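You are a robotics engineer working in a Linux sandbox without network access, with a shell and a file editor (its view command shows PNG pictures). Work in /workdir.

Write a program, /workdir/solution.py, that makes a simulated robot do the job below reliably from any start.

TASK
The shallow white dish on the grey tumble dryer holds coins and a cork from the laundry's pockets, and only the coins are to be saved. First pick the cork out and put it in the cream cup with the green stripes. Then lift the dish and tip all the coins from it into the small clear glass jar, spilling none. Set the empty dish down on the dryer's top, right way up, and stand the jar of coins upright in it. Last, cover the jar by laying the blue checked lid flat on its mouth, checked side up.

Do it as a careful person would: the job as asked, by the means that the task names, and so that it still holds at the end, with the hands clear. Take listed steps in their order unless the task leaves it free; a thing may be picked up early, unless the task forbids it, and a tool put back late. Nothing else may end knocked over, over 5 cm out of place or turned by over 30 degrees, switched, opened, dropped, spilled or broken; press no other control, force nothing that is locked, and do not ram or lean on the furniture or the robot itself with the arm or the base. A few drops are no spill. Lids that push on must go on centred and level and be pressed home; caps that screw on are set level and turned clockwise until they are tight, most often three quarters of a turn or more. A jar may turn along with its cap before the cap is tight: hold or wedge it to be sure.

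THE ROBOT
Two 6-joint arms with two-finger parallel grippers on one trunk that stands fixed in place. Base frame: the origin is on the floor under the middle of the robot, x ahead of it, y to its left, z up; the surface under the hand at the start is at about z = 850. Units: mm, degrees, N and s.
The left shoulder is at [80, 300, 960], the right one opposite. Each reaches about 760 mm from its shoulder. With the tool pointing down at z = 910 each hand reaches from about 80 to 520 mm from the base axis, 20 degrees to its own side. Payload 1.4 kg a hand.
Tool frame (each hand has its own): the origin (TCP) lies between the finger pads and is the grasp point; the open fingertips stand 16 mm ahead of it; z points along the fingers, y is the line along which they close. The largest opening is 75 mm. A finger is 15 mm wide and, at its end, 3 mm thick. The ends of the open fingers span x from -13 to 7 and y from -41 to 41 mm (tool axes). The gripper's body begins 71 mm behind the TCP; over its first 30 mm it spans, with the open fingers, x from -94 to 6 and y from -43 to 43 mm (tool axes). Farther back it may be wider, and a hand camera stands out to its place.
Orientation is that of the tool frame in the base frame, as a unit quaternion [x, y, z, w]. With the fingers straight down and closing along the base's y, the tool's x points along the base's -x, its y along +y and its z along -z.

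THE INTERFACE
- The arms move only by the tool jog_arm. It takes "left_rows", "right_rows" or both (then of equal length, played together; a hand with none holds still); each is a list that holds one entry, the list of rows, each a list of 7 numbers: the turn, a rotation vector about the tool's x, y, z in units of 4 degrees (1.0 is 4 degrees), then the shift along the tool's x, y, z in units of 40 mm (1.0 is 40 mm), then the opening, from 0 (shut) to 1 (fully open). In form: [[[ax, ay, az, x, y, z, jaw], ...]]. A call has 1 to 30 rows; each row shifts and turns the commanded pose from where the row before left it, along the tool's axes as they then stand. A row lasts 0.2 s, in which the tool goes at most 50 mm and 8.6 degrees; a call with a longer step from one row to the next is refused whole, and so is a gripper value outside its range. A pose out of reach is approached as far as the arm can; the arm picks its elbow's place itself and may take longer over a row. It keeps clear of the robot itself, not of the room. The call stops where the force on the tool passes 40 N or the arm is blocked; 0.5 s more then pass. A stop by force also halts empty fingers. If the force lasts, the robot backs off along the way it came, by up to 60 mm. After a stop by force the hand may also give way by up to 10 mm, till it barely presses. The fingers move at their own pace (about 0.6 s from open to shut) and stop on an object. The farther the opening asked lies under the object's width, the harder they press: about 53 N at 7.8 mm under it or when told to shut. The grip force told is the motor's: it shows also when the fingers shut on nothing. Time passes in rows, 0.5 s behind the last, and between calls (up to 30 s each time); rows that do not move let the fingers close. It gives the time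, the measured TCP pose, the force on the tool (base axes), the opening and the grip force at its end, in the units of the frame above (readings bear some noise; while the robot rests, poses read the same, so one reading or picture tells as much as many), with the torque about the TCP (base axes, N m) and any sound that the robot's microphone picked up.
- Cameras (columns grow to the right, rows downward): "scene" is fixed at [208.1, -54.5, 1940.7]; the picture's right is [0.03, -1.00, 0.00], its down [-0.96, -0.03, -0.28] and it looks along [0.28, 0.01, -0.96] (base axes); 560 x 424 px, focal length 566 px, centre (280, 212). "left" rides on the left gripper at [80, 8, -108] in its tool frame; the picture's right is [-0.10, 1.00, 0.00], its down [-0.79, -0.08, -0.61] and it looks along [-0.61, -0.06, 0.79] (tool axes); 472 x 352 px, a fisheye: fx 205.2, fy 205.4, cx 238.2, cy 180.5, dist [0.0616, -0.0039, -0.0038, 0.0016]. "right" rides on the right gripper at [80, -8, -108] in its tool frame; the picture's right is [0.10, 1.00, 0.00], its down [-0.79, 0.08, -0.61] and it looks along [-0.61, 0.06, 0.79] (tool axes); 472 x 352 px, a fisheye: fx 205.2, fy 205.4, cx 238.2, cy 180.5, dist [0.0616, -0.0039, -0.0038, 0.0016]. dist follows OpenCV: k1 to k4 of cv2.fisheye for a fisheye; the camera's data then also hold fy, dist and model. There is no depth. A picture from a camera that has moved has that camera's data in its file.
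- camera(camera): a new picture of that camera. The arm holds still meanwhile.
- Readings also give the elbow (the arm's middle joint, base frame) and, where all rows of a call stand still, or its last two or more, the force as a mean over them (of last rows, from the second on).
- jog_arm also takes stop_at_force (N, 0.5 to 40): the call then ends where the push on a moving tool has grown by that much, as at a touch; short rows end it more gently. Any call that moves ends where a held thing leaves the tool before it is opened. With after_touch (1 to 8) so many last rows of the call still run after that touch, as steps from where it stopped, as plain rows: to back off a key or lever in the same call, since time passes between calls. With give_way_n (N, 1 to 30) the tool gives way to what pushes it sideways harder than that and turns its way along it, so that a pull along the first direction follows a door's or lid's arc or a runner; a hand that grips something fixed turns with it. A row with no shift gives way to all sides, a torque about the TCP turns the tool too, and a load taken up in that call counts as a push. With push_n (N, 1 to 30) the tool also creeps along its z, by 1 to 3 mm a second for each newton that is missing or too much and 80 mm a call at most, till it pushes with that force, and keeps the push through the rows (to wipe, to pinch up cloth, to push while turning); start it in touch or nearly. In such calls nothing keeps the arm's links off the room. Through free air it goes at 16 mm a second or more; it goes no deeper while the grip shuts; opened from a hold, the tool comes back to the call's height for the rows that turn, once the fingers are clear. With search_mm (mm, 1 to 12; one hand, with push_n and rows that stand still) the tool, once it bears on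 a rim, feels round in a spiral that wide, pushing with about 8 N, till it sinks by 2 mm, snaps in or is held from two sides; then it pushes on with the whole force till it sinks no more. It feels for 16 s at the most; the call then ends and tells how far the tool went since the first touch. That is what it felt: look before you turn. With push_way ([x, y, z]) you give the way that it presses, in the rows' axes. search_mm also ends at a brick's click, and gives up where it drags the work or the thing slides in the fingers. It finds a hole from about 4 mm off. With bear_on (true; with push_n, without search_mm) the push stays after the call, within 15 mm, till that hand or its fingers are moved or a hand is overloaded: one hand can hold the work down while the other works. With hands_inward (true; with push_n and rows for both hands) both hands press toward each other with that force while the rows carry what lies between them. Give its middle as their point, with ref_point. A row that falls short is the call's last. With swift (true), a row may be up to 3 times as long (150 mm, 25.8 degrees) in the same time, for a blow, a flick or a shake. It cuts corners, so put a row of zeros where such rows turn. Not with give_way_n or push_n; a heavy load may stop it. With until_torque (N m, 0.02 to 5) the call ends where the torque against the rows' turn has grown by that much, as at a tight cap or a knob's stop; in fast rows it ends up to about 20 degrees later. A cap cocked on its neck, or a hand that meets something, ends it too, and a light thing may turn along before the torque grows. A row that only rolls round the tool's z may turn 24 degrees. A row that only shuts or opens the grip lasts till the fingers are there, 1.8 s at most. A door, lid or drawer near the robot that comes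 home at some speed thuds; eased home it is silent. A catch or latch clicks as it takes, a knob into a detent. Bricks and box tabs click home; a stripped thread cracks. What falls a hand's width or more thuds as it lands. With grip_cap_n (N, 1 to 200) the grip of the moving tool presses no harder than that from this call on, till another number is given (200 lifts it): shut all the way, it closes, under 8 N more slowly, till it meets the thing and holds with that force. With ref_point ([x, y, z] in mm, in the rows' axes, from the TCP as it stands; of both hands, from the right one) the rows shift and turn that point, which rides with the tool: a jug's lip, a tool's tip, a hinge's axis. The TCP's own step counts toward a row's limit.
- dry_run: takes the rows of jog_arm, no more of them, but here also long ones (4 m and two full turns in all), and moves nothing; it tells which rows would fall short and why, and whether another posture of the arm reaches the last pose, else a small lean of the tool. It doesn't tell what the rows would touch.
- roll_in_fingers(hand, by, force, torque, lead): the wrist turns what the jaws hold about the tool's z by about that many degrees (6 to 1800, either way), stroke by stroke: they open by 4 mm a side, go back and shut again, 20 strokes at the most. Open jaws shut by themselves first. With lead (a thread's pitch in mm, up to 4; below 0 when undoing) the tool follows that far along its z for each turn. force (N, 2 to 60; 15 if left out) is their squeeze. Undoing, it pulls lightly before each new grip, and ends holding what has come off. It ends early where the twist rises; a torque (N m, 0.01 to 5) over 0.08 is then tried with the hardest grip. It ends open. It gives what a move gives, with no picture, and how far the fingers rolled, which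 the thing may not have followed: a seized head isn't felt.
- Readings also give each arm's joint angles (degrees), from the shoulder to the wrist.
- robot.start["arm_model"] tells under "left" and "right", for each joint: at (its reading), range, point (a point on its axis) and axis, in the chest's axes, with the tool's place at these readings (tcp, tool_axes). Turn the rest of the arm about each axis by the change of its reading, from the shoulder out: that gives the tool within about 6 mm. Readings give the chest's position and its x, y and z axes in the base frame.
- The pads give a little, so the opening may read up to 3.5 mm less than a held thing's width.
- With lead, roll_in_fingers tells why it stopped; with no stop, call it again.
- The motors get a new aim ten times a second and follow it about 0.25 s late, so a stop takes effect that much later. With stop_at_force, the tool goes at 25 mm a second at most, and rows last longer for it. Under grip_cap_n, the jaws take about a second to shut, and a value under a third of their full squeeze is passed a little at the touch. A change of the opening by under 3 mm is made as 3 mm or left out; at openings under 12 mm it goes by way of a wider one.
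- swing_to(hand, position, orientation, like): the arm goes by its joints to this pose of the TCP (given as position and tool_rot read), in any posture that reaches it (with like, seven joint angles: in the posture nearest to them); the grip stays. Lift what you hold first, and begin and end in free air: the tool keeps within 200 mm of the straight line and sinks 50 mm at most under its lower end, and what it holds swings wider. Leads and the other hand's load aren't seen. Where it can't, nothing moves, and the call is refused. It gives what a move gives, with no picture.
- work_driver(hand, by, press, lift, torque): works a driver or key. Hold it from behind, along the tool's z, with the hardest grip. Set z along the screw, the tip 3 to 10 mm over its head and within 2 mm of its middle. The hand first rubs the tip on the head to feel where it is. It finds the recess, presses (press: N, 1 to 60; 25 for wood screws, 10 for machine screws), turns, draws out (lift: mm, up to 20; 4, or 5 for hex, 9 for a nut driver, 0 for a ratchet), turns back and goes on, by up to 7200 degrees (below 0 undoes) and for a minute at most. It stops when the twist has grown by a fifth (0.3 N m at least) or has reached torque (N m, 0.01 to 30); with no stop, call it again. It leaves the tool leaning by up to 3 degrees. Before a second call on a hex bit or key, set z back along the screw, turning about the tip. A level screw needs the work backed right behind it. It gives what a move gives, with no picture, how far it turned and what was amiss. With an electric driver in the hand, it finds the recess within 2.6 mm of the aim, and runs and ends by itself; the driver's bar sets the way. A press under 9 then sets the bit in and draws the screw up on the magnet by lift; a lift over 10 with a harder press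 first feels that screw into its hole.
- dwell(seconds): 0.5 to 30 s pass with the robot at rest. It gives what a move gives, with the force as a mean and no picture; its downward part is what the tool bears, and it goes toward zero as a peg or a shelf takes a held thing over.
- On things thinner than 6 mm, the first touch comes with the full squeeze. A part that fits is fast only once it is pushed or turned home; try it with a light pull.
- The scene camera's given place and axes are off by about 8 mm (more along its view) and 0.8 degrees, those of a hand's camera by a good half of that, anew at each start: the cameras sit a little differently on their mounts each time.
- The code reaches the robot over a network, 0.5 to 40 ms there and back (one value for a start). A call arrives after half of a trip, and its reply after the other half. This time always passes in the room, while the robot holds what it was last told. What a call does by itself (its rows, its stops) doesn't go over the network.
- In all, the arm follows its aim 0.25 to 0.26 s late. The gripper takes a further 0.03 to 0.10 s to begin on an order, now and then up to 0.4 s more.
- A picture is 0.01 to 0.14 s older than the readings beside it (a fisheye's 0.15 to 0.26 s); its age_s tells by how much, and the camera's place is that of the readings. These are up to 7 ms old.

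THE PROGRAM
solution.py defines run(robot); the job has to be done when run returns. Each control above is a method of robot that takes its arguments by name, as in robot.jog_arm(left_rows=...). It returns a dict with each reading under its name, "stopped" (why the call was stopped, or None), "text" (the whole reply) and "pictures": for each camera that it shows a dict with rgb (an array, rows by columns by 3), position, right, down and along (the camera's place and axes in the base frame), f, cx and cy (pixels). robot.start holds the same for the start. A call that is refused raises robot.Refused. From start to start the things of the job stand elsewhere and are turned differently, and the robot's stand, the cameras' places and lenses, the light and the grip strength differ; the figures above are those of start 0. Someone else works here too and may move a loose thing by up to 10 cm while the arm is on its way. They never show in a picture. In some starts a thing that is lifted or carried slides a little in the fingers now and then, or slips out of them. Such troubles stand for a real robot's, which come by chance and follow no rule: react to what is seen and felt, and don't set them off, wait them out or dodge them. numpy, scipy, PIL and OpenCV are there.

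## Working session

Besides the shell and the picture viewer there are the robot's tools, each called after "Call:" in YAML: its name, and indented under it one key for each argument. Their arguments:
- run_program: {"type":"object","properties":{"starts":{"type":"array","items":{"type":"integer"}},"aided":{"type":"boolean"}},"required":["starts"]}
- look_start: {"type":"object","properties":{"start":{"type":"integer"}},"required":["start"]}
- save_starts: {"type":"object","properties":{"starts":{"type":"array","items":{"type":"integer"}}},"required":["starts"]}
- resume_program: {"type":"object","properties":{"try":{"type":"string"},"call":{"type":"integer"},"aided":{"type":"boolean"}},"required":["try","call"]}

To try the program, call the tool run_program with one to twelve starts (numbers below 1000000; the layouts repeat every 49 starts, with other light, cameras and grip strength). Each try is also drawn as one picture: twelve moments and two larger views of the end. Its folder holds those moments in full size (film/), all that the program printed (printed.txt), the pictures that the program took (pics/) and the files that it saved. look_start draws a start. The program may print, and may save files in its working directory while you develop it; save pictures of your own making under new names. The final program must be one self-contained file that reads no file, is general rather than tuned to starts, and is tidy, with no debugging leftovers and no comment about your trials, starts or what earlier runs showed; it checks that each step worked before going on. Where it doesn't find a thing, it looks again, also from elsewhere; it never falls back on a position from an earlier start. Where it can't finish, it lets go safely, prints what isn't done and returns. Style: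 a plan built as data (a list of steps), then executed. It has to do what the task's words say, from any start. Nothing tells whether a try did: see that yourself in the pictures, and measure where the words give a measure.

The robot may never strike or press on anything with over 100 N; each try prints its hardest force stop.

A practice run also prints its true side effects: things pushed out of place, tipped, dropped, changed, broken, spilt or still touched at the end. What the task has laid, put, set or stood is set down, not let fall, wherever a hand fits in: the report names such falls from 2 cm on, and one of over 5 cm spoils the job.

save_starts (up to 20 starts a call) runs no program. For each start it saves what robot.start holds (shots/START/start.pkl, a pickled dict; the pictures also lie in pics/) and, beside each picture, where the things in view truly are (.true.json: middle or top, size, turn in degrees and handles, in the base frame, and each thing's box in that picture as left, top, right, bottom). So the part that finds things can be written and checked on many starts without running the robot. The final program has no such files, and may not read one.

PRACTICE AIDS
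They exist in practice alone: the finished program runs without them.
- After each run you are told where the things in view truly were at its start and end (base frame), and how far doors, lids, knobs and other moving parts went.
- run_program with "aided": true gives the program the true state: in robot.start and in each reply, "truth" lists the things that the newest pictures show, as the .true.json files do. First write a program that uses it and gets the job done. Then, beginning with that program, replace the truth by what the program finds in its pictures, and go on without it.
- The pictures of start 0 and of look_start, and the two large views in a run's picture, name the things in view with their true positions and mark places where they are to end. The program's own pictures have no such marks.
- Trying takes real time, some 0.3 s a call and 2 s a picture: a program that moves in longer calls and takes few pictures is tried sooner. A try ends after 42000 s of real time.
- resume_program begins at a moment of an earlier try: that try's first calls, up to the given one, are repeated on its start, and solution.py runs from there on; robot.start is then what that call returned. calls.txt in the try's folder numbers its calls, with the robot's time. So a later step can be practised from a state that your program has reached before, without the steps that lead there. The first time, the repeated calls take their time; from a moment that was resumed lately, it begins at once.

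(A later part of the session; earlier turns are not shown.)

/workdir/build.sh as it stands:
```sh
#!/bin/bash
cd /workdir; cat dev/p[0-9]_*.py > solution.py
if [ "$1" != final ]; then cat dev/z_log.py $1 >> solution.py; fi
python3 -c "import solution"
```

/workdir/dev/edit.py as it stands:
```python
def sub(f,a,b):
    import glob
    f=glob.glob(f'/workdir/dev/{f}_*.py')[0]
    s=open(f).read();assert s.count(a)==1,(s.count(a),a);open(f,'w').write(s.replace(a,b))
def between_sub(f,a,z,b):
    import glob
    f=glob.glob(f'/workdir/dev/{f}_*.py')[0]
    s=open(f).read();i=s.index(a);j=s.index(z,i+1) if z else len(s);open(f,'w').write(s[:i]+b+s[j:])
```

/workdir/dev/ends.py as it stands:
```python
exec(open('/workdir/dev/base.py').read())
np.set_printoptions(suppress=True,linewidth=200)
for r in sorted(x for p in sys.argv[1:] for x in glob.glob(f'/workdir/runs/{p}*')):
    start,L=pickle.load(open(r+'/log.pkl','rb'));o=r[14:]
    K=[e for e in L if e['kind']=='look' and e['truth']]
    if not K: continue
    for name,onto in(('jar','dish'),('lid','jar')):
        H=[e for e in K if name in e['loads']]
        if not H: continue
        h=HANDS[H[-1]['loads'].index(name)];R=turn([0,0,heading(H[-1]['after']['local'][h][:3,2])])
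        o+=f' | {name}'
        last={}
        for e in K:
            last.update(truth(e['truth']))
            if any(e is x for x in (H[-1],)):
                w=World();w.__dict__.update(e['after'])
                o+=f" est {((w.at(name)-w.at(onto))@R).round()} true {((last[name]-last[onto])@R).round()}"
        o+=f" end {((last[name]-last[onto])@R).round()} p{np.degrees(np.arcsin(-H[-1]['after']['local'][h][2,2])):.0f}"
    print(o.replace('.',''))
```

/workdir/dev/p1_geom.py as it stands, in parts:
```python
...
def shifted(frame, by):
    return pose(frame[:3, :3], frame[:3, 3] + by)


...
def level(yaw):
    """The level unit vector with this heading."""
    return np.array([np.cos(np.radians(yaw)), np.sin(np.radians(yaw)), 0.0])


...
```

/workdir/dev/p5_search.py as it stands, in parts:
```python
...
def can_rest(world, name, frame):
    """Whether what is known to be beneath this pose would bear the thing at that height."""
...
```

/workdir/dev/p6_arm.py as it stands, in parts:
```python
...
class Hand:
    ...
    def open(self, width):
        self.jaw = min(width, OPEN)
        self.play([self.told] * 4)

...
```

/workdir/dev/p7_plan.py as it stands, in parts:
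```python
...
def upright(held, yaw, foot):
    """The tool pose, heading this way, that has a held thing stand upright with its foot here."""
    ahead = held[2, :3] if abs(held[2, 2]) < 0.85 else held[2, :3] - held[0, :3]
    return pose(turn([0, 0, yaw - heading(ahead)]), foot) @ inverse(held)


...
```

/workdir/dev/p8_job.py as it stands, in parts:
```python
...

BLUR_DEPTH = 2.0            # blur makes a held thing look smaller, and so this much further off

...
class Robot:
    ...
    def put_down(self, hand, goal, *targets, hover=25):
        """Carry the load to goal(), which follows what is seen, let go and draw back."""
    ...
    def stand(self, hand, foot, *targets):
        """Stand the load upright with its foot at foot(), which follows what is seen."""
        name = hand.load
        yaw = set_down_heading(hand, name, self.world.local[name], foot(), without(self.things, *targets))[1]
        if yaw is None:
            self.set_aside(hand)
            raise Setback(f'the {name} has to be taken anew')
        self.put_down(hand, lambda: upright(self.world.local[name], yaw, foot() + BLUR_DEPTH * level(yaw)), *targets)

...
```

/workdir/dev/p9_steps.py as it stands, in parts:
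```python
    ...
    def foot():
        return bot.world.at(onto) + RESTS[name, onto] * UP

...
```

```bash
cd /workdir && cat > /tmp/e.py <<'E'
exec(open('/workdir/dev/edit.py').read())
between_sub('p5',"        found.append((score.max(),","def can_rest(","""        peaks = (score == ndimage.maximum_filter(score.reshape(27, 27), 9).ravel()) & (score > 0.25)
        found += [(score[peak], shifted(trial[name], offsets[peak])) for peak in np.flatnonzero(peaks)]
    return [frame for _, frame in sorted(found, key=lambda item: -item[0])]


""")
E
python3 /tmp/e.py; OMP_NUM_THREADS=1 python3 dev/t_scene.py; for r in 022_start50 022_start27; do grep -E "stack>(take|stand)" runs/$r/trace.txt | grep -v take_stock | sed -E 's/stack>//; s/ dr \[[^]]*\]//; s/ [0-9.]+s / /; s/(take>|stand>)//' | cut -c1-200; echo; done
```

```text
12 {'cup': 5}
60 {'cork': 'MISS sh1.00 sup1.00 col0.12'}
119 {'lid': 5}
#223 pick_up l:cup0.61 l:lid0.99 l:jar0.74 | dp [ 2.9  8.1 -9.8] w 75.0 dish[ 3  0 -1] jar[ 3  0 -1] lid[1 0 0]
#227 pick_up>home_in l:cup0.60 l:lid0.95 l:jar0.46 | dp [  2.4   8.1 -10.5] w 75.0 dish[ 3  0 -1] jar[ 3  0 -1] lid[1 0 0]
#233 pick_up>home_in l:cup0.46 l:lid0.93 l:jar0.58 | dp [  2.7   7.4 -10.2] w 75.0 dish[ 3  0 -1] jar[ 2 -1 -1] lid[ 1  0 -1]
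#237 pick_up l:cup0.89 l:lid0.98 | dp [  1.9   6.3 -10.8] w 52.2 dish[ 3  0 -1] jar[ 2  0 -1]t1/1 lid[ 2  0 -1]
#241 put_down l:dish0.86 s:cup1.00 l:lid0.89 s:lid1.00 l:jar0.82 | dp [  1.5   4.4 -10.1] w 52.2 dish[ 3  0 -1] jar[ 1  0 -2]t3/0 lid[ 2 -1 -1]
#245 put_down>home_in l:dish1.00 l:cup0.50 l:lid0.89 l:jar0.78 | dp [ 0.9  4.3 -8.8] w 52.2 dish[ 2 -1 -1] jar[-1  1 -2]t1/3 lid[ 1 -1 -1]
#248 put_down l:dish1.00 l:lid0.95 l:jar0.59 | dp [ 0.6  4.4 -8.5] w 52.2 dish[ 1 -1 -1] jar[-1  0 -2]t0/4 lid[ 2 -1 -1]
#254 put_down l:dish1.00 l:cup0.55 l:lid0.96 l:jar0.83 | dp [ 0.   3.7 -8.4] w 75.0 dish[ 1 -1 -1] jar[ 0 -1  0] lid[ 2  0 -1]
#261 pick_up l:cup0.73 l:lid0.98 | dp [ -1.8   4.5 -10.4] w 75.0 dish[ 2  0 -1] jar[ 1 -1  0] lid[ 1 -1  0]
#269 pick_up>home_in l:cup0.70 l:lid0.91 | dp [ -3.1   2.6 -11.2] w 75.0 dish[ 2  0 -1] jar[ 2 -1  0] lid[ 1 -1  0]
#278 pick_up>home_in l:cup0.62 l:lid1.00 | dp [-3.4  2.7 -9.8] w 75.0 dish[ 2  0 -1] jar[ 2 -1  0] lid[ 1 -1  0]
#283 pick_up l:cup0.74 l:lid1.00 | dp [ -3.7   3.  -10.8] w 64.8 dish[ 2  0 -1] jar[ 2 -1  0] lid[ 1 -2  0]t1/0
#287 put_down l:dish1.00 s:cup1.00 l:lid1.00 l:jar0.75 | dp [  3.1   5.8 -10.9] w 64.8 dish[3 0 0] jar[ 1  0 -1] lid[ 7 -3 -2]t1/0
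#291 put_down>home_in l:dish1.00 l:lid1.00 l:jar0.74 | dp [  3.1   5.4 -10.9] w 64.8 dish[ 3 -1  0] jar[ 1  0 -1] lid[ 8 -3 -2]t0/0
#294 put_down l:dish1.00 l:lid1.00 l:jar0.77 | dp [  3.4   5.4 -10.3] w 64.8 dish[2 0 0] jar[ 1  0 -1] lid[ 8 -4 -2]t0/1
#300 put_down l:dish1.00 l:cup0.59 l:lid0.96 l:jar0.69 | dp [  3.4   4.9 -10.1] w 74.8 dish[ 3 -1  0] jar[ 2 -1 -1] lid[ 5 -3 -1]

#223 pick_up l:cup0.54 l:lid1.00 l:jar0.71 | dp [11.9 -2.4 -0.2] w 74.9 dish[12 -4 -1] jar[13 -4 -1] lid[13 -3 -1]
#232 pick_up>home_in l:cup0.60 l:lid1.00 l:jar0.71 | dp [11.8 -2.9 -0.3] w 74.9 dish[12 -4 -1] jar[13 -4 -1] lid[13 -3 -1]
#237 pick_up>home_in l:lid1.00 l:jar0.51 l:cup0.86 | dp [11.2 -3.9 -0.8] w 74.9 dish[12 -4 -1] jar[15 -5 -1] lid[13 -3 -1]
#243 pick_up l:cup0.51 l:lid1.00 l:jar0.65 | dp [11.5 -4.8 -1. ] w 50.9 dish[12 -4 -1] jar[21 -7 -1]t1/1 lid[13 -3 -1]
#247 put_down l:dish1.00 s:dish1.00 l:cup0.59 s:cup0.82 l:lid0.96 s:lid1.00 l:jar0.46 | dp [10.4 -3.2 -1. ] w 50.9 dish[11 -4 -1] jar[15 -5 -2]t5/0 lid[13 -3 -1]
#251 put_down>home_in l:dish1.00 l:cup0.63 l:lid0.93 l:jar0.73 | dp [10.5 -1.8 -0.7] w 50.9 dish[11 -4 -1] jar[14 -4  0]t2/4 lid[13 -3 -1]
#254 put_down l:dish1.00 l:cup0.56 l:lid0.87 l:jar0.71 | dp [10.5 -2.2 -0.4] w 49.7 dish[12 -4 -1] jar[13 -4  4]t0/6 lid[13 -3 -1]
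#264 put_down l:dish1.00 l:cup0.59 l:lid0.94 l:jar0.62 | dp [10.6 -2.7 -0.4] w 74.6 dish[12 -4  0] jar[10 -2  0] lid[13 -3 -1]
#271 pick_up l:cup0.72 l:lid1.00 | dp [11.3 -1.6  0.1] w 74.6 dish[12 -4  0] jar[12 -3  0] lid[13 -3 -1]
#275 pick_up>home_in l:lid1.00 | dp [10.1 -3.5 -0.7] w 74.6 dish[12 -4  0] jar[12 -3  0] lid[13 -3 -1]
#282 pick_up>home_in l:lid0.97 | dp [10.  -3.2  0. ] w 74.6 dish[12 -4  0] jar[12 -3  0] lid[13 -4 -1]
#288 pick_up l:lid0.92 | dp [10.  -3.2  0. ] w 62.2 dish[12 -4  0] jar[12 -3  0] lid[13 -5  0]t1/1
#292 put_down l:dish1.00 s:dish1.00 l:cup0.70 s:cup0.82 l:lid0.95 l:jar0.68 s:jar0.90 | dp [10.8 -1.6 -0.1] w 62.2 dish[12 -4  0] jar[12 -3  0] lid[14 -4 -1]t1/0
#296 put_down>home_in l:dish1.00 l:cup0.61 l:lid0.95 l:jar0.91 | dp [11.1 -1.8  0. ] w 62.2 dish[12 -4  0] jar[12 -3  0] lid[15 -4 -1]t0/1
#299 put_down l:dish0.97 l:cup0.63 l:lid0.98 l:jar0.87 | dp [11.2 -1.9  0.1] w 62.2 dish[12 -4  0] jar[11 -3  0] lid[15 -4 -1]t0/1
#305 put_down l:dish1.00 l:cup0.66 l:lid1.00 | dp [11.5 -1.9  0.7] w 74.9 dish[12 -4  0] jar[11 -3  0] lid[14 -4 -1]
```

```bash
cd /workdir && cat > /tmp/e.py <<'E'
exec(open('/workdir/dev/edit.py').read())
sub('p8',"        self.put_down(hand, lambda: upright(self.world.local[name], yaw, foot() + BLUR_DEPTH * level(yaw)), *targets)","        beyond = LID_DEPTH * (name == 'lid') * level(yaw)\n        self.put_down(hand, lambda: upright(self.world.local[name], yaw, foot() + beyond), *targets)")
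sub('p8',"BLUR_DEPTH = 2.0            # blur makes a held thing look smaller, and so this much further off","LID_DEPTH = 2.5             # the lid's blue ends short of its edge, so it looks this much further off than it is")
E
python3 /tmp/e.py; ./build.sh
```

```text
(no output)
```

Call:
run_program:
  starts: [60,61,75,76,56,53,62,63,68,78]
  aided: true

```text
start 60: the program ran to its end; ended at 311 s after 266 calls; force stops 0; side effects: none; picture: runs/026_start60/film.png
truly, at the start (base frame, mm): cork middle [484.0, -152.0, 878.0], turned -90.0 degrees; rinsed cider cup middle [545.0, 64.0, 879.0], turned 95.0 degrees; trinket dish middle [472.0, -170.0, 862.0], turned -90.0 degrees; yoghurt jar middle [412.0, 40.0, 884.0], turned -97.0 degrees; coin middle [466.0, -184.0, 863.0], turned -170.0 degrees; coin middle [488.0, -186.0, 861.0], turned -51.0 degrees; tumble dryer top top [635.0, 0.0, 850.0], turned -90.0 degrees; spare jam lid middle [473.0, 203.0, 855.0], turned 160.0 degrees; tumble dryer start button middle [344.0, -255.0, 760.0], slid to -0.0 (shut 0.0, open 2.0); washing machine start button middle [354.0, 395.0, 760.0], slid to -0.0 (shut 0.0, open 2.0); tumble dryer water tank middle [418.0, 188.0, 768.0], slid to 0.0 (shut 0.0, open 200.0); tumble dryer power button middle [344.0, -150.0, 760.0], slid to -0.0 (shut 0.0, open 2.0); washing machine power button middle [354.0, 500.0, 760.0], slid to -0.0 (shut 0.0, open 2.0); tumble dryer program dial middle [336.0, 5.0, 776.0], turned to 0.0 degrees (shut 0.0, open 315.0); washing machine program dial middle [346.0, 655.0, 776.0], turned to 0.0 degrees (shut 0.0, open 315.0); guest towel middle [620.0, 650.0, 861.0], its own corners [[404.0, 776.0, 853.0], [405.0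, 768.0, 859.0], [402.0, 763.0, 864.0], [420.0, 770.0, 870.0]], 26% lying open
truly, at the end (base frame, mm): cork middle [546.0, 51.0, 874.0], turned -114.0 degrees; rinsed cider cup middle [545.0, 64.0, 879.0], turned 95.0 degrees; trinket dish middle [436.0, -111.0, 862.0], turned -82.0 degrees; yoghurt jar middle [438.0, -110.0, 892.0], turned -115.0 degrees; coin middle [436.0, -105.0, 863.0], turned 151.0 degrees; coin middle [427.0, -115.0, 872.0], turned 145.0 degrees; coin middle [448.0, -106.0, 865.0], turned 60.0 degrees; tumble dryer top top [635.0, 0.0, 850.0], turned -90.0 degrees; spare jam lid middle [438.0, -109.0, 931.0], turned 128.0 degrees; tumble dryer start button middle [344.0, -255.0, 760.0], slid to -0.0 (shut 0.0, open 2.0); guest towel middle [620.0, 650.0, 861.0], its own corners [[404.0, 776.0, 853.0], [405.0, 768.0, 859.0], [402.0, 763.0, 864.0], [420.0, 770.0, 870.0]], 26% lying open; tumble dryer water tank middle [418.0, 188.0, 768.0], slid to 0.0 (shut 0.0, open 200.0)
truly, parts that move: tumble dryer start button slides from 0 (shut) to 2 (open) mm: -0 at the start, -0 to -0 on the way, -0 at the end; washing machine start button slides from 0 (shut) to 2 (open) mm: -0 at the start, -0 to -0 on the way, -0 at the end; tumble dryer water tank slides from 0 (shut) to 200 (open) mm: 0 at the start, 0 to 0 on the way, 0 at the end; tumble dryer power button slides from 0 (shut) to 2 (open) mm: -0 at the start, -0 to -0 on the way, -0 at the end; washing machine power button slides from 0 (shut) to 2 (open) mm: -0 at the start, -0 to -0 on the way, -0 at the end; tumble dryer program dial turns from 0 (shut) to 315 (open) degrees: 0 at the start, 0 to 0 on the way, 0 at the end; washing machine program dial turns from 0 (shut) to 315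 (open) degrees: 0 at the start, 0 to 0 on the way, 0 at the end; washing machine soap drawer slides from 0 (shut) to 200 (open) mm: 0 at the start, 0 to 0 on the way, 0 at the end
All steps are done.

start 61: the program ran to its end; ended at 284 s after 257 calls; force stops 0; side effects: none; picture: runs/026_start61/film.png
truly, at the start (base frame, mm): cork middle [512.0, 128.0, 878.0], turned -90.0 degrees; rinsed cider cup middle [754.0, 292.0, 879.0], turned 128.0 degrees; trinket dish middle [500.0, 110.0, 862.0], turned -90.0 degrees; yoghurt jar middle [354.0, 207.0, 884.0], turned -171.0 degrees; coin middle [494.0, 96.0, 863.0], turned -170.0 degrees; coin middle [516.0, 94.0, 861.0], turned -51.0 degrees; coin middle [494.0, 95.0, 860.0], turned -90.0 degrees; tumble dryer top top [585.0, 200.0, 850.0], turned -90.0 degrees; spare jam lid middle [438.0, 377.0, 855.0], turned -145.0 degrees; tumble dryer water tank middle [368.0, 388.0, 768.0], slid to 0.0 (shut 0.0, open 200.0); tumble dryer program dial middle [286.0, 205.0, 776.0], turned to 0.0 degrees (shut 0.0, open 315.0); plug middle [829.0, -330.0, 873.0], turned -90.0 degrees
truly, at the end (base frame, mm): cork middle [770.0, 284.0, 874.0], turned -140.0 degrees; rinsed cider cup middle [754.0, 292.0, 879.0], turned 128.0 degrees; trinket dish middle [405.0, 56.0, 862.0], turned -66.0 degrees; yoghurt jar middle [405.0, 55.0, 892.0], turned 170.0 degrees; coin middle [397.0, 50.0, 863.0], turned 159.0 degrees; coin middle [414.0, 61.0, 866.0], turned 83.0 degrees; coin middle [401.0, 54.0, 866.0], turned -152.0 degrees; tumble dryer top top [585.0, 200.0, 850.0], turned -90.0 degrees; spare jam lid middle [405.0, 54.0, 931.0], turned 170.0 degrees; tumble dryer water tank middle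 [368.0, 388.0, 768.0], slid to 0.0 (shut 0.0, open 200.0); tumble dryer program dial middle [286.0, 205.0, 776.0], turned to 0.0 degrees (shut 0.0, open 315.0)
truly, parts that move: tumble dryer water tank slides from 0 (shut) to 200 (open) mm: 0 at the start, 0 to 0 on the way, 0 at the end; tumble dryer program dial turns from 0 (shut) to 315 (open) degrees: 0 at the start, 0 to 0 on the way, 0 at the end; tumble dryer start button slides from 0 (shut) to 2 (open) mm: -0 at the start, -0 to -0 on the way, -0 at the end; tumble dryer power button slides from 0 (shut) to 2 (open) mm: -0 at the start, -0 to -0 on the way, -0 at the end; washing machine start button slides from 0 (shut) to 2 (open) mm: -0 at the start, -0 to -0 on the way, -0 at the end; washing machine program dial turns from 0 (shut) to 315 (open) degrees: 0 at the start, 0 to 0 on the way, 0 at the end
All steps are done.

start 75: the program ran to its end; ended at 335 s after 274 calls; force stops 0; side effects: none; picture: runs/026_start75/film.png
truly, at the start (base frame, mm): cork middle [688.0, -152.0, 878.0], turned -90.0 degrees; rinsed cider cup middle [821.0, -135.0, 879.0], turned -76.0 degrees; trinket dish middle [676.0, -170.0, 862.0], turned -90.0 degrees; yoghurt jar middle [558.0, -60.0, 884.0], turned -76.0 degrees; coin middle [670.0, -184.0, 863.0], turned -170.0 degrees; coin middle [692.0, -186.0, 861.0], turned -51.0 degrees; tumble dryer top top [585.0, 0.0, 850.0], turned -90.0 degrees; spare jam lid middle [625.0, 155.0, 855.0], turned 49.0 degrees; tumble dryer water tank middle [368.0, 188.0, 768.0], slid to 0.0 (shut 0.0, open 200.0); washing machine start button middle [304.0, 395.0, 760.0], slid to -0.0 (shut 0.0, open 2.0); tumble dryer program dial middle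 [286.0, 5.0, 776.0], turned to 0.0 degrees (shut 0.0, open 315.0); washing machine program dial middle [296.0, 655.0, 776.0], turned to 0.0 degrees (shut 0.0, open 315.0); guest towel middle [570.0, 650.0, 861.0], its own corners [[354.0, 776.0, 853.0], [355.0, 768.0, 859.0], [352.0, 763.0, 864.0], [370.0, 770.0, 870.0]], 26% lying open
truly, at the end (base frame, mm): cork middle [818.0, -121.0, 865.0], turned -98.0 degrees; rinsed cider cup middle [821.0, -135.0, 879.0], turned -76.0 degrees; trinket dish middle [471.0, 61.0, 862.0], turned -81.0 degrees; yoghurt jar middle [476.0, 64.0, 892.0], turned -60.0 degrees; coin middle [480.0, 66.0, 863.0], turned 94.0 degrees; coin middle [475.0, 71.0, 867.0], turned -88.0 degrees; tumble dryer top top [585.0, 0.0, 850.0], turned -90.0 degrees; spare jam lid middle [478.0, 65.0, 931.0], turned 32.0 degrees; guest towel middle [570.0, 650.0, 861.0], its own corners [[354.0, 776.0, 853.0], [355.0, 768.0, 859.0], [352.0, 763.0, 864.0], [370.0, 770.0, 870.0]], 26% lying open; tumble dryer water tank middle [368.0, 188.0, 768.0], slid to 0.0 (shut 0.0, open 200.0)
truly, parts that move: tumble dryer water tank slides from 0 (shut) to 200 (open) mm: 0 at the start, 0 to 0 on the way, 0 at the end; washing machine start button slides from 0 (shut) to 2 (open) mm: -0 at the start, -0 to -0 on the way, -0 at the end; tumble dryer program dial turns from 0 (shut) to 315 (open) degrees: 0 at the start, 0 to 0 on the way, 0 at the end; washing machine program dial turns from 0 (shut) to 315 (open) degrees: 0 at the start, 0 to 0 on the way, 0 at the end; washing machine power button slides from 0 (shut) to 2 (open) mm: -0 at the start, -0 to -0 on the way, -0 at the end; tumble dryer start button slides from 0 (shut) to 2 (open) mm: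 -0 at the start, -0 to -0 on the way, -0 at the end; tumble dryer power button slides from 0 (shut) to 2 (open) mm: -0 at the start, -0 to -0 on the way, -0 at the end; tumble dryer door turns from 0 (shut) to 130 (open) degrees: 0 at the start, 0 to 0 on the way, 0 at the end
All steps are done.

start 76: the program ran to its end; ended at 337 s after 278 calls; force stops 0; side effects: none; picture: runs/026_start76/film.png
truly, at the start (base frame, mm): cork middle [639.0, -52.0, 878.0], turned -90.0 degrees; rinsed cider cup middle [813.0, 142.0, 879.0], turned 68.0 degrees; trinket dish middle [627.0, -70.0, 862.0], turned -90.0 degrees; yoghurt jar middle [571.0, 144.0, 884.0], turned 56.0 degrees; coin middle [621.0, -84.0, 863.0], turned -170.0 degrees; coin middle [643.0, -86.0, 861.0], turned -51.0 degrees; tumble dryer top top [585.0, 100.0, 850.0], turned -90.0 degrees; spare jam lid middle [614.0, 265.0, 855.0], turned 117.0 degrees; tumble dryer water tank middle [368.0, 288.0, 768.0], slid to 0.0 (shut 0.0, open 200.0); tumble dryer program dial middle [286.0, 105.0, 776.0], turned to 0.0 degrees (shut 0.0, open 315.0); washing machine start button middle [304.0, 495.0, 760.0], slid to -0.0 (shut 0.0, open 2.0)
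truly, at the end (base frame, mm): rinsed cider cup middle [813.0, 142.0, 879.0], turned 68.0 degrees; trinket dish middle [463.0, 289.0, 862.0], turned -79.0 degrees; yoghurt jar middle [463.0, 288.0, 892.0], turned 72.0 degrees; coin middle [456.0, 278.0, 870.0], turned -90.0 degrees; tumble dryer top top [585.0, 100.0, 850.0], turned -90.0 degrees; spare jam lid middle [463.0, 289.0, 931.0], turned 121.0 degrees; tumble dryer water tank middle [368.0, 288.0, 768.0], slid to 0.0 (shut 0.0, open 200.0); guest towel middle [570.0, 750.0, 861.0], its own corners [[354.0, 876.0, 853.0], [355.0, 868.0, 859.0], [352.0, 863.0, 864.0], [370.0, 870.0, 870.0]], 26% lying open
truly, parts that move: tumble dryer water tank slides from 0 (shut) to 200 (open) mm: 0 at the start, 0 to 0 on the way, 0 at the end; tumble dryer program dial turns from 0 (shut) to 315 (open) degrees: 0 at the start, 0 to 0 on the way, 0 at the end; washing machine start button slides from 0 (shut) to 2 (open) mm: -0 at the start, -0 to -0 on the way, -0 at the end; tumble dryer power button slides from 0 (shut) to 2 (open) mm: -0 at the start, -0 to -0 on the way, -0 at the end; washing machine power button slides from 0 (shut) to 2 (open) mm: -0 at the start, -0 to -0 on the way, -0 at the end; tumble dryer start button slides from 0 (shut) to 2 (open) mm: -0 at the start, -0 to -0 on the way, -0 at the end
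  !! setback #232 stack>take>pick_up>home_in: ('the lid is not where it was',)
Setback: the lid is not where it was.
All steps are done.

start 56: the program ran to its end; ended at 292 s after 255 calls; force stops 0; side effects: none; picture: runs/026_start56/film.png
truly, at the start (base frame, mm): cork middle [583.0, -102.0, 878.0], turned -90.0 degrees; rinsed cider cup middle [753.0, -10.0, 879.0], turned -28.0 degrees; trinket dish middle [571.0, -120.0, 862.0], turned -90.0 degrees; yoghurt jar middle [438.0, 74.0, 884.0], turned -158.0 degrees; coin middle [565.0, -134.0, 863.0], turned -170.0 degrees; coin middle [587.0, -136.0, 861.0], turned -51.0 degrees; tumble dryer top top [585.0, 50.0, 850.0], turned -90.0 degrees; spare jam lid middle [491.0, 264.0, 855.0], turned 68.0 degrees; tumble dryer water tank middle [368.0, 238.0, 768.0], slid to 0.0 (shut 0.0, open 200.0); tumble dryer start button middle [294.0, -205.0, 760.0], slid to -0.0 (shut 0.0, open 2.0); washing machine start button middle [304.0, 445.0, 760.0], slid to -0.0 (shut 0.0, open 2.0); tumble dryer program dial middle [286.0, 55.0, 776.0], turned to 0.0 degrees (shut 0.0, open 315.0); guest towel middle [570.0, 700.0, 861.0], its own corners [[354.0, 826.0, 853.0], [355.0, 818.0, 859.0], [352.0, 813.0, 864.0], [370.0, 820.0, 870.0]], 26% lying open
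truly, at the end (base frame, mm): cork middle [756.0, 0.0, 874.0], turned -115.0 degrees; rinsed cider cup middle [753.0, -10.0, 879.0], turned -28.0 degrees; trinket dish middle [397.0, -80.0, 862.0], turned -55.0 degrees; yoghurt jar middle [398.0, -80.0, 892.0], turned -175.0 degrees; coin middle [397.0, -69.0, 863.0], turned 174.0 degrees; coin middle [398.0, -90.0, 866.0], turned -26.0 degrees; coin middle [402.0, -79.0, 866.0], turned 145.0 degrees; tumble dryer top top [585.0, 50.0, 850.0], turned -90.0 degrees; spare jam lid middle [398.0, -80.0, 931.0], turned 25.0 degrees; tumble dryer water tank middle [368.0, 238.0, 768.0], slid to 0.0 (shut 0.0, open 200.0)
truly, parts that move: tumble dryer water tank slides from 0 (shut) to 200 (open) mm: 0 at the start, 0 to 0 on the way, 0 at the end; tumble dryer start button slides from 0 (shut) to 2 (open) mm: -0 at the start, -0 to -0 on the way, -0 at the end; washing machine start button slides from 0 (shut) to 2 (open) mm: -0 at the start, -0 to -0 on the way, -0 at the end; tumble dryer program dial turns from 0 (shut) to 315 (open) degrees: 0 at the start, 0 to 0 on the way, 0 at the end; washing machine power button slides from 0 (shut) to 2 (open) mm: -0 at the start, -0 to -0 on the way, -0 at the end; tumble dryer power button slides from 0 (shut) to 2 (open) mm: -0 at the start, -0 to -0 on the way, -0 at the end; washing machine program dial turns from 0 (shut) to 315 (open) degrees: 0 at the start, 0 to 0 on the way, 0 at the end; washing machine soap drawer slides from 0 (shut) to 200 (open) mm: 0 at the start, 0 to 0 on the way, 0 at the end
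All steps are done.

start 53: the program ran to its end; ended at 269 s after 249 calls; force stops 0; side effects: none; picture: runs/026_start53/film.png
truly, at the start (base frame, mm): cork middle [529.0, -152.0, 878.0], turned -90.0 degrees; rinsed cider cup middle [655.0, -72.0, 879.0], turned 17.0 degrees; trinket dish middle [517.0, -170.0, 862.0], turned -90.0 degrees; yoghurt jar middle [478.0, -25.0, 884.0], turned 180.0 degrees; coin middle [511.0, -184.0, 863.0], turned -170.0 degrees; coin middle [533.0, -186.0, 861.0], turned -51.0 degrees; tumble dryer top top [635.0, 0.0, 850.0], turned -90.0 degrees; spare jam lid middle [502.0, 118.0, 855.0], turned 35.0 degrees; tumble dryer start button middle [344.0, -255.0, 760.0], slid to -0.0 (shut 0.0, open 2.0); tumble dryer water tank middle [418.0, 188.0, 768.0], slid to 0.0 (shut 0.0, open 200.0); washing machine start button middle [354.0, 395.0, 760.0], slid to -0.0 (shut 0.0, open 2.0); tumble dryer power button middle [344.0, -150.0, 760.0], slid to -0.0 (shut 0.0, open 2.0); washing machine power button middle [354.0, 500.0, 760.0], slid to -0.0 (shut 0.0, open 2.0); tumble dryer program dial middle [336.0, 5.0, 776.0], turned to 0.0 degrees (shut 0.0, open 315.0); washing machine program dial middle [346.0, 655.0, 776.0], turned to 0.0 degrees (shut 0.0, open 315.0); guest towel middle [620.0, 650.0, 861.0], its own corners [[404.0, 776.0, 853.0], [405.0, 768.0, 859.0], [402.0, 763.0, 864.0], [420.0, 770.0, 870.0]], 26% lying open
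truly, at the end (base frame, mm): cork middle [646.0, -71.0, 874.0], turned -105.0 degrees; rinsed cider cup middle [655.0, -72.0, 879.0], turned 17.0 degrees; trinket dish middle [449.0, -179.0, 862.0], turned -69.0 degrees; yoghurt jar middle [450.0, -181.0, 892.0], turned 165.0 degrees; coin middle [446.0, -171.0, 863.0], turned 41.0 degrees; coin middle [447.0, -191.0, 866.0], turned -27.0 degrees; tumble dryer top top [635.0, 0.0, 850.0], turned -90.0 degrees; spare jam lid middle [447.0, -182.0, 931.0], turned 10.0 degrees; washing machine power button middle [354.0, 500.0, 760.0], slid to -0.0 (shut 0.0, open 2.0); washing machine program dial middle [346.0, 655.0, 776.0], turned to 0.0 degrees (shut 0.0, open 315.0); washing machine start button middle [354.0, 395.0, 760.0], slid to -0.0 (shut 0.0, open 2.0); tumble dryer start button middle [344.0, -255.0, 760.0], slid to -0.0 (shut 0.0, open 2.0); guest towel middle [620.0, 650.0, 861.0], its own corners [[404.0, 776.0, 853.0], [405.0, 768.0, 859.0], [402.0, 763.0, 864.0], [420.0, 770.0, 870.0]], 26% lying open; tumble dryer water tank middle [418.0, 188.0, 768.0], slid to 0.0 (shut 0.0, open 200.0); washing machine soap drawer middle [437.0, 836.0, 770.0], slid to 0.0 (shut 0.0, open 200.0); tumble dryer power button middle [344.0, -150.0, 760.0], slid to -0.0 (shut 0.0, open 2.0)
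truly, parts that move: tumble dryer start button slides from 0 (shut) to 2 (open) mm: -0 at the start, -0 to -0 on the way, -0 at the end; tumble dryer water tank slides from 0 (shut) to 200 (open) mm: 0 at the start, 0 to 0 on the way, 0 at the end; washing machine start button slides from 0 (shut) to 2 (open) mm: -0 at the start, -0 to -0 on the way, -0 at the end; tumble dryer power button slides from 0 (shut) to 2 (open) mm: -0 at the start, -0 to -0 on the way, -0 at the end; washing machine power button slides from 0 (shut) to 2 (open) mm: -0 at the start, -0 to -0 on the way, -0 at the end; tumble dryer program dial turns from 0 (shut) to 315 (open) degrees: 0 at the start, 0 to 0 on the way, 0 at the end; washing machine program dial turns from 0 (shut) to 315 (open) degrees: 0 at the start, 0 to 0 on the way, 0 at the end; washing machine soap drawer slides from 0 (shut) to 200 (open) mm: 0 at the start, 0 to 0 on the way, 0 at the end
All steps are done.

start 62: the program ran to its end; ended at 288 s after 262 calls; force stops 0; side effects: none; picture: runs/026_start62/film.png
truly, at the start (base frame, mm): cork middle [471.0, -202.0, 878.0], turned -90.0 degrees; rinsed cider cup middle [712.0, -103.0, 879.0], turned -173.0 degrees; trinket dish middle [459.0, -220.0, 862.0], turned -90.0 degrees; yoghurt jar middle [436.0, -106.0, 884.0], turned -176.0 degrees; coin middle [453.0, -234.0, 863.0], turned -170.0 degrees; coin middle [475.0, -236.0, 861.0], turned -51.0 degrees; tumble dryer top top [635.0, -50.0, 850.0], turned -90.0 degrees; spare jam lid middle [503.0, 124.0, 855.0], turned -152.0 degrees; tumble dryer start button middle [344.0, -305.0, 760.0], slid to -0.0 (shut 0.0, open 2.0); washing machine start button middle [354.0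, 345.0, 760.0], slid to -0.0 (shut 0.0, open 2.0); tumble dryer power button middle [344.0, -200.0, 760.0], slid to -0.0 (shut 0.0, open 2.0); washing machine power button middle [354.0, 450.0, 760.0], slid to -0.0 (shut 0.0, open 2.0); tumble dryer water tank middle [418.0, 138.0, 768.0], slid to 0.0 (shut 0.0, open 200.0); tumble dryer program dial middle [336.0, -45.0, 776.0], turned to 0.0 degrees (shut 0.0, open 315.0); washing machine program dial middle [346.0, 605.0, 776.0], turned to 0.0 degrees (shut 0.0, open 315.0); guest towel middle [620.0, 600.0, 861.0], its own corners [[404.0, 726.0, 853.0], [405.0, 718.0, 859.0], [402.0, 713.0, 864.0], [420.0, 720.0, 870.0]], 26% lying open
truly, at the end (base frame, mm): cork middle [731.0, -102.0, 874.0], turned -132.0 degrees; rinsed cider cup middle [712.0, -103.0, 879.0], turned -173.0 degrees; trinket dish middle [446.0, -260.0, 862.0], turned -72.0 degrees; yoghurt jar middle [447.0, -260.0, 892.0], turned 163.0 degrees; coin middle [437.0, -258.0, 863.0], turned 146.0 degrees; coin middle [456.0, -255.0, 867.0], turned -26.0 degrees; coin middle [456.0, -259.0, 865.0], turned 8.0 degrees; tumble dryer top top [635.0, -50.0, 850.0], turned -90.0 degrees; spare jam lid middle [447.0, -261.0, 931.0], turned 170.0 degrees; tumble dryer start button middle [344.0, -305.0, 760.0], slid to -0.0 (shut 0.0, open 2.0)
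truly, parts that move: tumble dryer start button slides from 0 (shut) to 2 (open) mm: -0 at the start, -0 to -0 on the way, -0 at the end; washing machine start button slides from 0 (shut) to 2 (open) mm: -0 at the start, -0 to -0 on the way, -0 at the end; tumble dryer power button slides from 0 (shut) to 2 (open) mm: -0 at the start, -0 to -0 on the way, -0 at the end; washing machine power button slides from 0 (shut) to 2 (open) mm: -0 at the start, -0 to -0 on the way, -0 at the end; tumble dryer water tank slides from 0 (shut) to 200 (open) mm: 0 at the start, 0 to 0 on the way, 0 at the end; tumble dryer program dial turns from 0 (shut) to 315 (open) degrees: 0 at the start, 0 to 0 on the way, 0 at the end; washing machine program dial turns from 0 (shut) to 315 (open) degrees: 0 at the start, 0 to 0 on the way, 0 at the end; washing machine soap drawer slides from 0 (shut) to 200 (open) mm: 0 at the start, 0 to 0 on the way, 0 at the end
All steps are done.

start 63: the program ran to its end; ended at 292 s after 258 calls; force stops 0; side effects: none; picture: runs/026_start63/film.png
truly, at the start (base frame, mm): cork middle [465.0, -202.0, 878.0], turned -90.0 degrees; rinsed cider cup middle [681.0, -24.0, 879.0], turned -172.0 degrees; trinket dish middle [453.0, -220.0, 862.0], turned -90.0 degrees; yoghurt jar middle [434.0, -11.0, 884.0], turned -139.0 degrees; coin middle [447.0, -234.0, 863.0], turned -170.0 degrees; coin middle [469.0, -236.0, 861.0], turned -51.0 degrees; tumble dryer top top [635.0, -50.0, 850.0], turned -90.0 degrees; spare jam lid middle [527.0, 184.0, 855.0], turned 140.0 degrees; tumble dryer start button middle [344.0, -305.0, 760.0], slid to -0.0 (shut 0.0, open 2.0); washing machine start button middle [354.0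, 345.0, 760.0], slid to -0.0 (shut 0.0, open 2.0); tumble dryer power button middle [344.0, -200.0, 760.0], slid to -0.0 (shut 0.0, open 2.0); tumble dryer water tank middle [418.0, 138.0, 768.0], slid to 0.0 (shut 0.0, open 200.0); washing machine power button middle [354.0, 450.0, 760.0], slid to -0.0 (shut 0.0, open 2.0); tumble dryer program dial middle [336.0, -45.0, 776.0], turned to 0.0 degrees (shut 0.0, open 315.0); washing machine program dial middle [346.0, 605.0, 776.0], turned to 0.0 degrees (shut 0.0, open 315.0); guest towel middle [620.0, 600.0, 861.0], its own corners [[404.0, 726.0, 853.0], [405.0, 718.0, 859.0], [402.0, 713.0, 864.0], [420.0, 720.0, 870.0]], 26% lying open
truly, at the end (base frame, mm): cork middle [687.0, -33.0, 874.0], turned -103.0 degrees; rinsed cider cup middle [681.0, -24.0, 879.0], turned -172.0 degrees; trinket dish middle [516.0, 62.0, 862.0], turned -82.0 degrees; yoghurt jar middle [517.0, 64.0, 892.0], turned -138.0 degrees; coin middle [510.0, 65.0, 863.0], turned 90.0 degrees; coin middle [513.0, 64.0, 867.0], turned -140.0 degrees; coin middle [519.0, 68.0, 865.0], turned 27.0 degrees; tumble dryer top top [635.0, -50.0, 850.0], turned -90.0 degrees; spare jam lid middle [515.0, 63.0, 931.0], turned 127.0 degrees; tumble dryer start button middle [344.0, -305.0, 760.0], slid to -0.0 (shut 0.0, open 2.0); guest towel middle [620.0, 600.0, 861.0], its own corners [[404.0, 726.0, 853.0], [405.0, 718.0, 859.0], [402.0, 713.0, 864.0], [420.0, 720.0, 870.0]], 26% lying open; tumble dryer water tank middle [418.0, 138.0, 768.0], slid to 0.0 (shut 0.0, open 200.0)
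truly, parts that move: tumble dryer start button slides from 0 (shut) to 2 (open) mm: -0 at the start, -0 to -0 on the way, -0 at the end; washing machine start button slides from 0 (shut) to 2 (open) mm: -0 at the start, -0 to -0 on the way, -0 at the end; tumble dryer power button slides from 0 (shut) to 2 (open) mm: -0 at the start, -0 to -0 on the way, -0 at the end; tumble dryer water tank slides from 0 (shut) to 200 (open) mm: 0 at the start, 0 to 0 on the way, 0 at the end; washing machine power button slides from 0 (shut) to 2 (open) mm: -0 at the start, -0 to -0 on the way, -0 at the end; tumble dryer program dial turns from 0 (shut) to 315 (open) degrees: 0 at the start, 0 to 0 on the way, 0 at the end; washing machine program dial turns from 0 (shut) to 315 (open) degrees: 0 at the start, 0 to 0 on the way, 0 at the end; washing machine soap drawer slides from 0 (shut) to 200 (open) mm: 0 at the start, 0 to 0 on the way, 0 at the end
All steps are done.

start 68: the program ran to its end; ended at 311 s after 284 calls; force stops 0; side effects: none; picture: runs/026_start68/film.png
truly, at the start (base frame, mm): cork middle [487.0, -202.0, 878.0], turned -90.0 degrees; rinsed cider cup middle [589.0, -48.0, 879.0], turned -171.0 degrees; trinket dish middle [475.0, -220.0, 862.0], turned -90.0 degrees; yoghurt jar middle [452.0, -80.0, 884.0], turned -58.0 degrees; coin middle [469.0, -234.0, 863.0], turned -170.0 degrees; coin middle [491.0, -236.0, 861.0], turned -51.0 degrees; tumble dryer top top [635.0, -50.0, 850.0], turned -90.0 degrees; spare jam lid middle [572.0, 65.0, 855.0], turned 160.0 degrees; tumble dryer start button middle [344.0, -305.0, 760.0], slid to -0.0 (shut 0.0, open 2.0); washing machine start button middle [354.0,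 345.0, 760.0], slid to -0.0 (shut 0.0, open 2.0); tumble dryer power button middle [344.0, -200.0, 760.0], slid to -0.0 (shut 0.0, open 2.0); tumble dryer water tank middle [418.0, 138.0, 768.0], slid to 0.0 (shut 0.0, open 200.0); washing machine power button middle [354.0, 450.0, 760.0], slid to -0.0 (shut 0.0, open 2.0); tumble dryer program dial middle [336.0, -45.0, 776.0], turned to 0.0 degrees (shut 0.0, open 315.0); washing machine program dial middle [346.0, 605.0, 776.0], turned to 0.0 degrees (shut 0.0, open 315.0); guest towel middle [620.0, 600.0, 861.0], its own corners [[404.0, 726.0, 853.0], [405.0, 718.0, 859.0], [402.0, 713.0, 864.0], [420.0, 720.0, 870.0]], 26% lying open
truly, at the end (base frame, mm): cork middle [617.0, -48.0, 876.0], turned -111.0 degrees; rinsed cider cup middle [589.0, -48.0, 879.0], turned -171.0 degrees; trinket dish middle [448.0, 145.0, 862.0], turned -54.0 degrees; yoghurt jar middle [450.0, 144.0, 892.0], turned -44.0 degrees; coin middle [452.0, 150.0, 863.0], turned 157.0 degrees; coin middle [447.0, 135.0, 866.0], turned -85.0 degrees; coin middle [454.0, 153.0, 865.0], turned 36.0 degrees; tumble dryer top top [635.0, -50.0, 850.0], turned -90.0 degrees; spare jam lid middle [449.0, 146.0, 931.0], turned -157.0 degrees; tumble dryer start button middle [344.0, -305.0, 760.0], slid to -0.0 (shut 0.0, open 2.0); guest towel middle [620.0, 600.0, 861.0], its own corners [[404.0, 726.0, 853.0], [405.0, 718.0, 859.0], [402.0, 713.0, 864.0], [420.0, 720.0, 870.0]], 26% lying open; tumble dryer power button middle [344.0, -200.0, 760.0], slid to -0.0 (shut 0.0, open 2.0); tumble dryer water tank middle [418.0, 138.0, 768.0], slid to 0.0 (shut 0.0, open 200.0)
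truly, parts that move: tumble dryer start button slides from 0 (shut) to 2 (open) mm: -0 at the start, -0 to -0 on the way, -0 at the end; washing machine start button slides from 0 (shut) to 2 (open) mm: -0 at the start, -0 to -0 on the way, -0 at the end; tumble dryer power button slides from 0 (shut) to 2 (open) mm: -0 at the start, -0 to -0 on the way, -0 at the end; tumble dryer water tank slides from 0 (shut) to 200 (open) mm: 0 at the start, 0 to 0 on the way, 0 at the end; washing machine power button slides from 0 (shut) to 2 (open) mm: -0 at the start, -0 to -0 on the way, -0 at the end; tumble dryer program dial turns from 0 (shut) to 315 (open) degrees: 0 at the start, 0 to 0 on the way, 0 at the end; washing machine program dial turns from 0 (shut) to 315 (open) degrees: 0 at the start, 0 to 0 on the way, 0 at the end; washing machine soap drawer slides from 0 (shut) to 200 (open) mm: 0 at the start, 0 to 0 on the way, 0 at the end
All steps are done.

start 78: the program ran to its end; ended at 325 s after 280 calls; force stops 0; side effects: none; picture: runs/026_start78/film.png
truly, at the start (base frame, mm): cork middle [570.0, -252.0, 878.0], turned -90.0 degrees; rinsed cider cup middle [820.0, -142.0, 879.0], turned 90.0 degrees; trinket dish middle [558.0, -270.0, 862.0], turned -90.0 degrees; yoghurt jar middle [510.0, -16.0, 884.0], turned -113.0 degrees; coin middle [552.0, -284.0, 863.0], turned -170.0 degrees; coin middle [574.0, -286.0, 861.0], turned -51.0 degrees; tumble dryer top top [585.0, -100.0, 850.0], turned -90.0 degrees; spare jam lid middle [393.0, 20.0, 855.0], turned -97.0 degrees; washing machine start button middle [304.0, 295.0, 760.0], slid to -0.0 (shut 0.0, open 2.0); washing machine power button middle [304.0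, 400.0, 760.0], slid to -0.0 (shut 0.0, open 2.0); tumble dryer water tank middle [368.0, 88.0, 768.0], slid to 0.0 (shut 0.0, open 200.0); tumble dryer program dial middle [286.0, -95.0, 776.0], turned to 0.0 degrees (shut 0.0, open 315.0); washing machine program dial middle [296.0, 555.0, 776.0], turned to 0.0 degrees (shut 0.0, open 315.0); guest towel middle [570.0, 550.0, 861.0], its own corners [[354.0, 676.0, 853.0], [355.0, 668.0, 859.0], [352.0, 663.0, 864.0], [370.0, 670.0, 870.0]], 26% lying open
truly, at the end (base frame, mm): cork middle [814.0, -155.0, 874.0], turned -128.0 degrees; rinsed cider cup middle [820.0, -142.0, 879.0], turned 90.0 degrees; trinket dish middle [443.0, -158.0, 862.0], turned -71.0 degrees; yoghurt jar middle [446.0, -159.0, 892.0], turned -128.0 degrees; coin middle [452.0, -151.0, 863.0], turned 2.0 degrees; tumble dryer top top [585.0, -100.0, 850.0], turned -90.0 degrees; spare jam lid middle [446.0, -161.0, 931.0], turned -121.0 degrees; washing machine program dial middle [296.0, 555.0, 776.0], turned to 0.0 degrees (shut 0.0, open 315.0); washing machine power button middle [304.0, 400.0, 760.0], slid to -0.0 (shut 0.0, open 2.0); tumble dryer start button middle [294.0, -355.0, 760.0], slid to -0.0 (shut 0.0, open 2.0); guest towel middle [570.0, 550.0, 861.0], its own corners [[354.0, 676.0, 853.0], [355.0, 668.0, 859.0], [352.0, 663.0, 864.0], [370.0, 670.0, 870.0]], 26% lying open; washing machine start button middle [304.0, 295.0, 760.0], slid to -0.0 (shut 0.0, open 2.0); washing machine soap drawer middle [387.0, 736.0, 770.0], slid to 0.0 (shut 0.0, open 200.0)
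truly, parts that move: washing machine start button slides from 0 (shut) to 2 (open) mm: -0 at the start, -0 to -0 on the way, -0 at the end; washing machine power button slides from 0 (shut) to 2 (open) mm: -0 at the start, -0 to -0 on the way, -0 at the end; tumble dryer water tank slides from 0 (shut) to 200 (open) mm: 0 at the start, 0 to 0 on the way, 0 at the end; tumble dryer program dial turns from 0 (shut) to 315 (open) degrees: 0 at the start, 0 to 0 on the way, 0 at the end; washing machine program dial turns from 0 (shut) to 315 (open) degrees: 0 at the start, 0 to 0 on the way, 0 at the end; washing machine soap drawer slides from 0 (shut) to 200 (open) mm: 0 at the start, 0 to 0 on the way, 0 at the end; tumble dryer power button slides from 0 (shut) to 2 (open) mm: -0 at the start, -0 to -0 on the way, -0 at the end; tumble dryer start button slides from 0 (shut) to 2 (open) mm: -0 at the start, -0 to -0 on the way, -0 at the end
All steps are done.
```

```bash
cd /workdir && cat dev/tr.py; python3 dev/tr.py 022_start54 228 242 jar dish | cut -c1-250; python3 dev/jogs.py 022_start54 228 238 | cut -c1-200; python3 dev/ends.py 026
```

```text
exec(open('/workdir/dev/base.py').read())
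run_=sorted(glob.glob(f'/workdir/runs/{sys.argv[1]}*'))[0]
start,L=pickle.load(open(run_+'/log.pkl','rb'))
a,b=int(sys.argv[2]),int(sys.argv[3])
for e in L:
    if e['kind']=='look' and a<=e['n']<=b:
        print(e['n'],' '.join(f"{NAMES.get(t['name'],t['name'])}{np.int32(t['centre'])}t{t['tilt']}" for t in e['truth'] if NAMES.get(t['name'],t['name']) in sys.argv[4:]))
232 dish[497 144 862]t0 jar[616  56 900]t1
238 dish[497 144 862]t0 jar[581  88 884]t0
241 dish[497 144 862]t0 jar[581  88 884]t0
242 dish[497 144 862]t0 jar[581  88 884]t0
228 me_in>settle>move>rest 1 cmd [0. 0. 0.] at [623.1, 58.1, 888.4] lag [ 1.2  2.5 -6.2] [ 0.2  0.4 -0. ] F [ 7. -2.  0.] w 75.0
229 tack>take>pick_up>shut 7 cmd [0. 0. 0.] at [622.3, 57.8, 887.8] lag [ 0.4  2.2 -6.8] [ 0.3  0.6 -0. ] F [ 5. -2. -0.] w 49.9
230 tack>take>pick_up>move 5 cmd [ 1.4 -0.6 29. ] at [619.1, 59.6, 903.9] lag [ -4.2   4.6 -19.7] [ 1.1  2.5 -0. ] F [-7.  3. -4.] w 49.9
231 take>pick_up>move>rest 1 cmd [0. 0. 0.] at [619.1, 59.5, 904.3] lag [ -4.2   4.5 -19.3] [ 1.   2.3 -0. ] F [-2.  0. -3.] w 49.9
233 >stand>put_down>travel 20 cmd [-119.2   91.3   22. ] at [568.9, 103.6, 941.9] lag [ 64.8 -42.7  -3.7] [ 0.6  1.3 -1.7] F [-0.  0. -0.] w 0.0
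234 recover 5 cmd [0. 0. 0.] at [568.9, 103.6, 942.0] lag [0.  0.  0.1] [0. 0. 0.] F [-1. -0.  0.] w 0.0
235 recover>open 4 cmd [0. 0. 0.] at [569.0, 103.9, 941.9] lag [0.1 0.3 0. ] [0. 0. 0.] F [ 0. -2.  1.] w 12.1
236 recover>move 9 cmd [ 0.8 -0.3 49.9] at [569.4, 102.6, 990.1] lag [-0.3 -0.7 -1.7] [ 0.1  0.1 -0.1] F [ 7. -3.  3.] w 12.1
237 recover>move>rest 1 cmd [0. 0. 0.] at [569.8, 103.2, 989.9] lag [ 0.1 -0.1 -1.9] [ 0.   0.1 -0.1] F [ 2. -1.  0.] w 12.1
026_start53 | jar est [-1 -0 17] true [ 1 -1 16] end [ 0 -2  8] p69 | lid est [ 3 -1 73] true [-2 -0 74] end [-3 -0 68] p51
026_start56 | jar est [-1  1 13] true [ 1  1 11] end [1 1 8] p70 | lid est [ 2 -4 76] true [-1 -3 76] end [ 0  0 68] p61
026_start60 | jar est [ 2 -0 18] true [ 3 -0 18] end [2 0 8] p69 | lid est [ 2 -2 76] true [-1 -2 77] end [-1  1 68] p55
026_start61 | jar est [ 1 -0 16] true [ 2 -1 16] end [ 1 -1  8] p68 | lid est [ 2 -1 75] true [-1 -1 76] end [ 1 -1 68] p67
026_start62 | jar est [ 1 -0 15] true [ 2 -0 15] end [ 1 -0  8] p68 | lid est [ 2 -1 73] true [-2 -2 73] end [-0 -1 68] p50
026_start63 | jar est [-0  2 20] true [-2  1 17] end [2 1 8] p51 | lid est [ 2 -2 76] true [-2 -2 77] end [-1 -2 68] p60
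026_start68 | jar est [-1  0 17] true [ 1  0 17] end [ 2 -0  8] p63 | lid est [ 2  0 74] true [-3  1 75] end [-2  1 68] p54
026_start75 | jar est [-1 -1 18] true [ 3 -1 13] end [ 6 -1  8] p64 | lid est [ 4  1 78] true [-0  2 79] end [ 1  2 68] p54
026_start76 | jar est [ 1 -0 15] true [ 1 -1 15] end [ 0 -1  8] p62 | lid est [ 1  0 75] true [-1 -0 76] end [-0  1 68] p75
026_start78 | jar est [-0 -0 13] true [ 1 -0 13] end [ 2 -2  8] p68 | lid est [ 3 -0 77] true [-0 -1 77] end [-1 -2 68] p68
```

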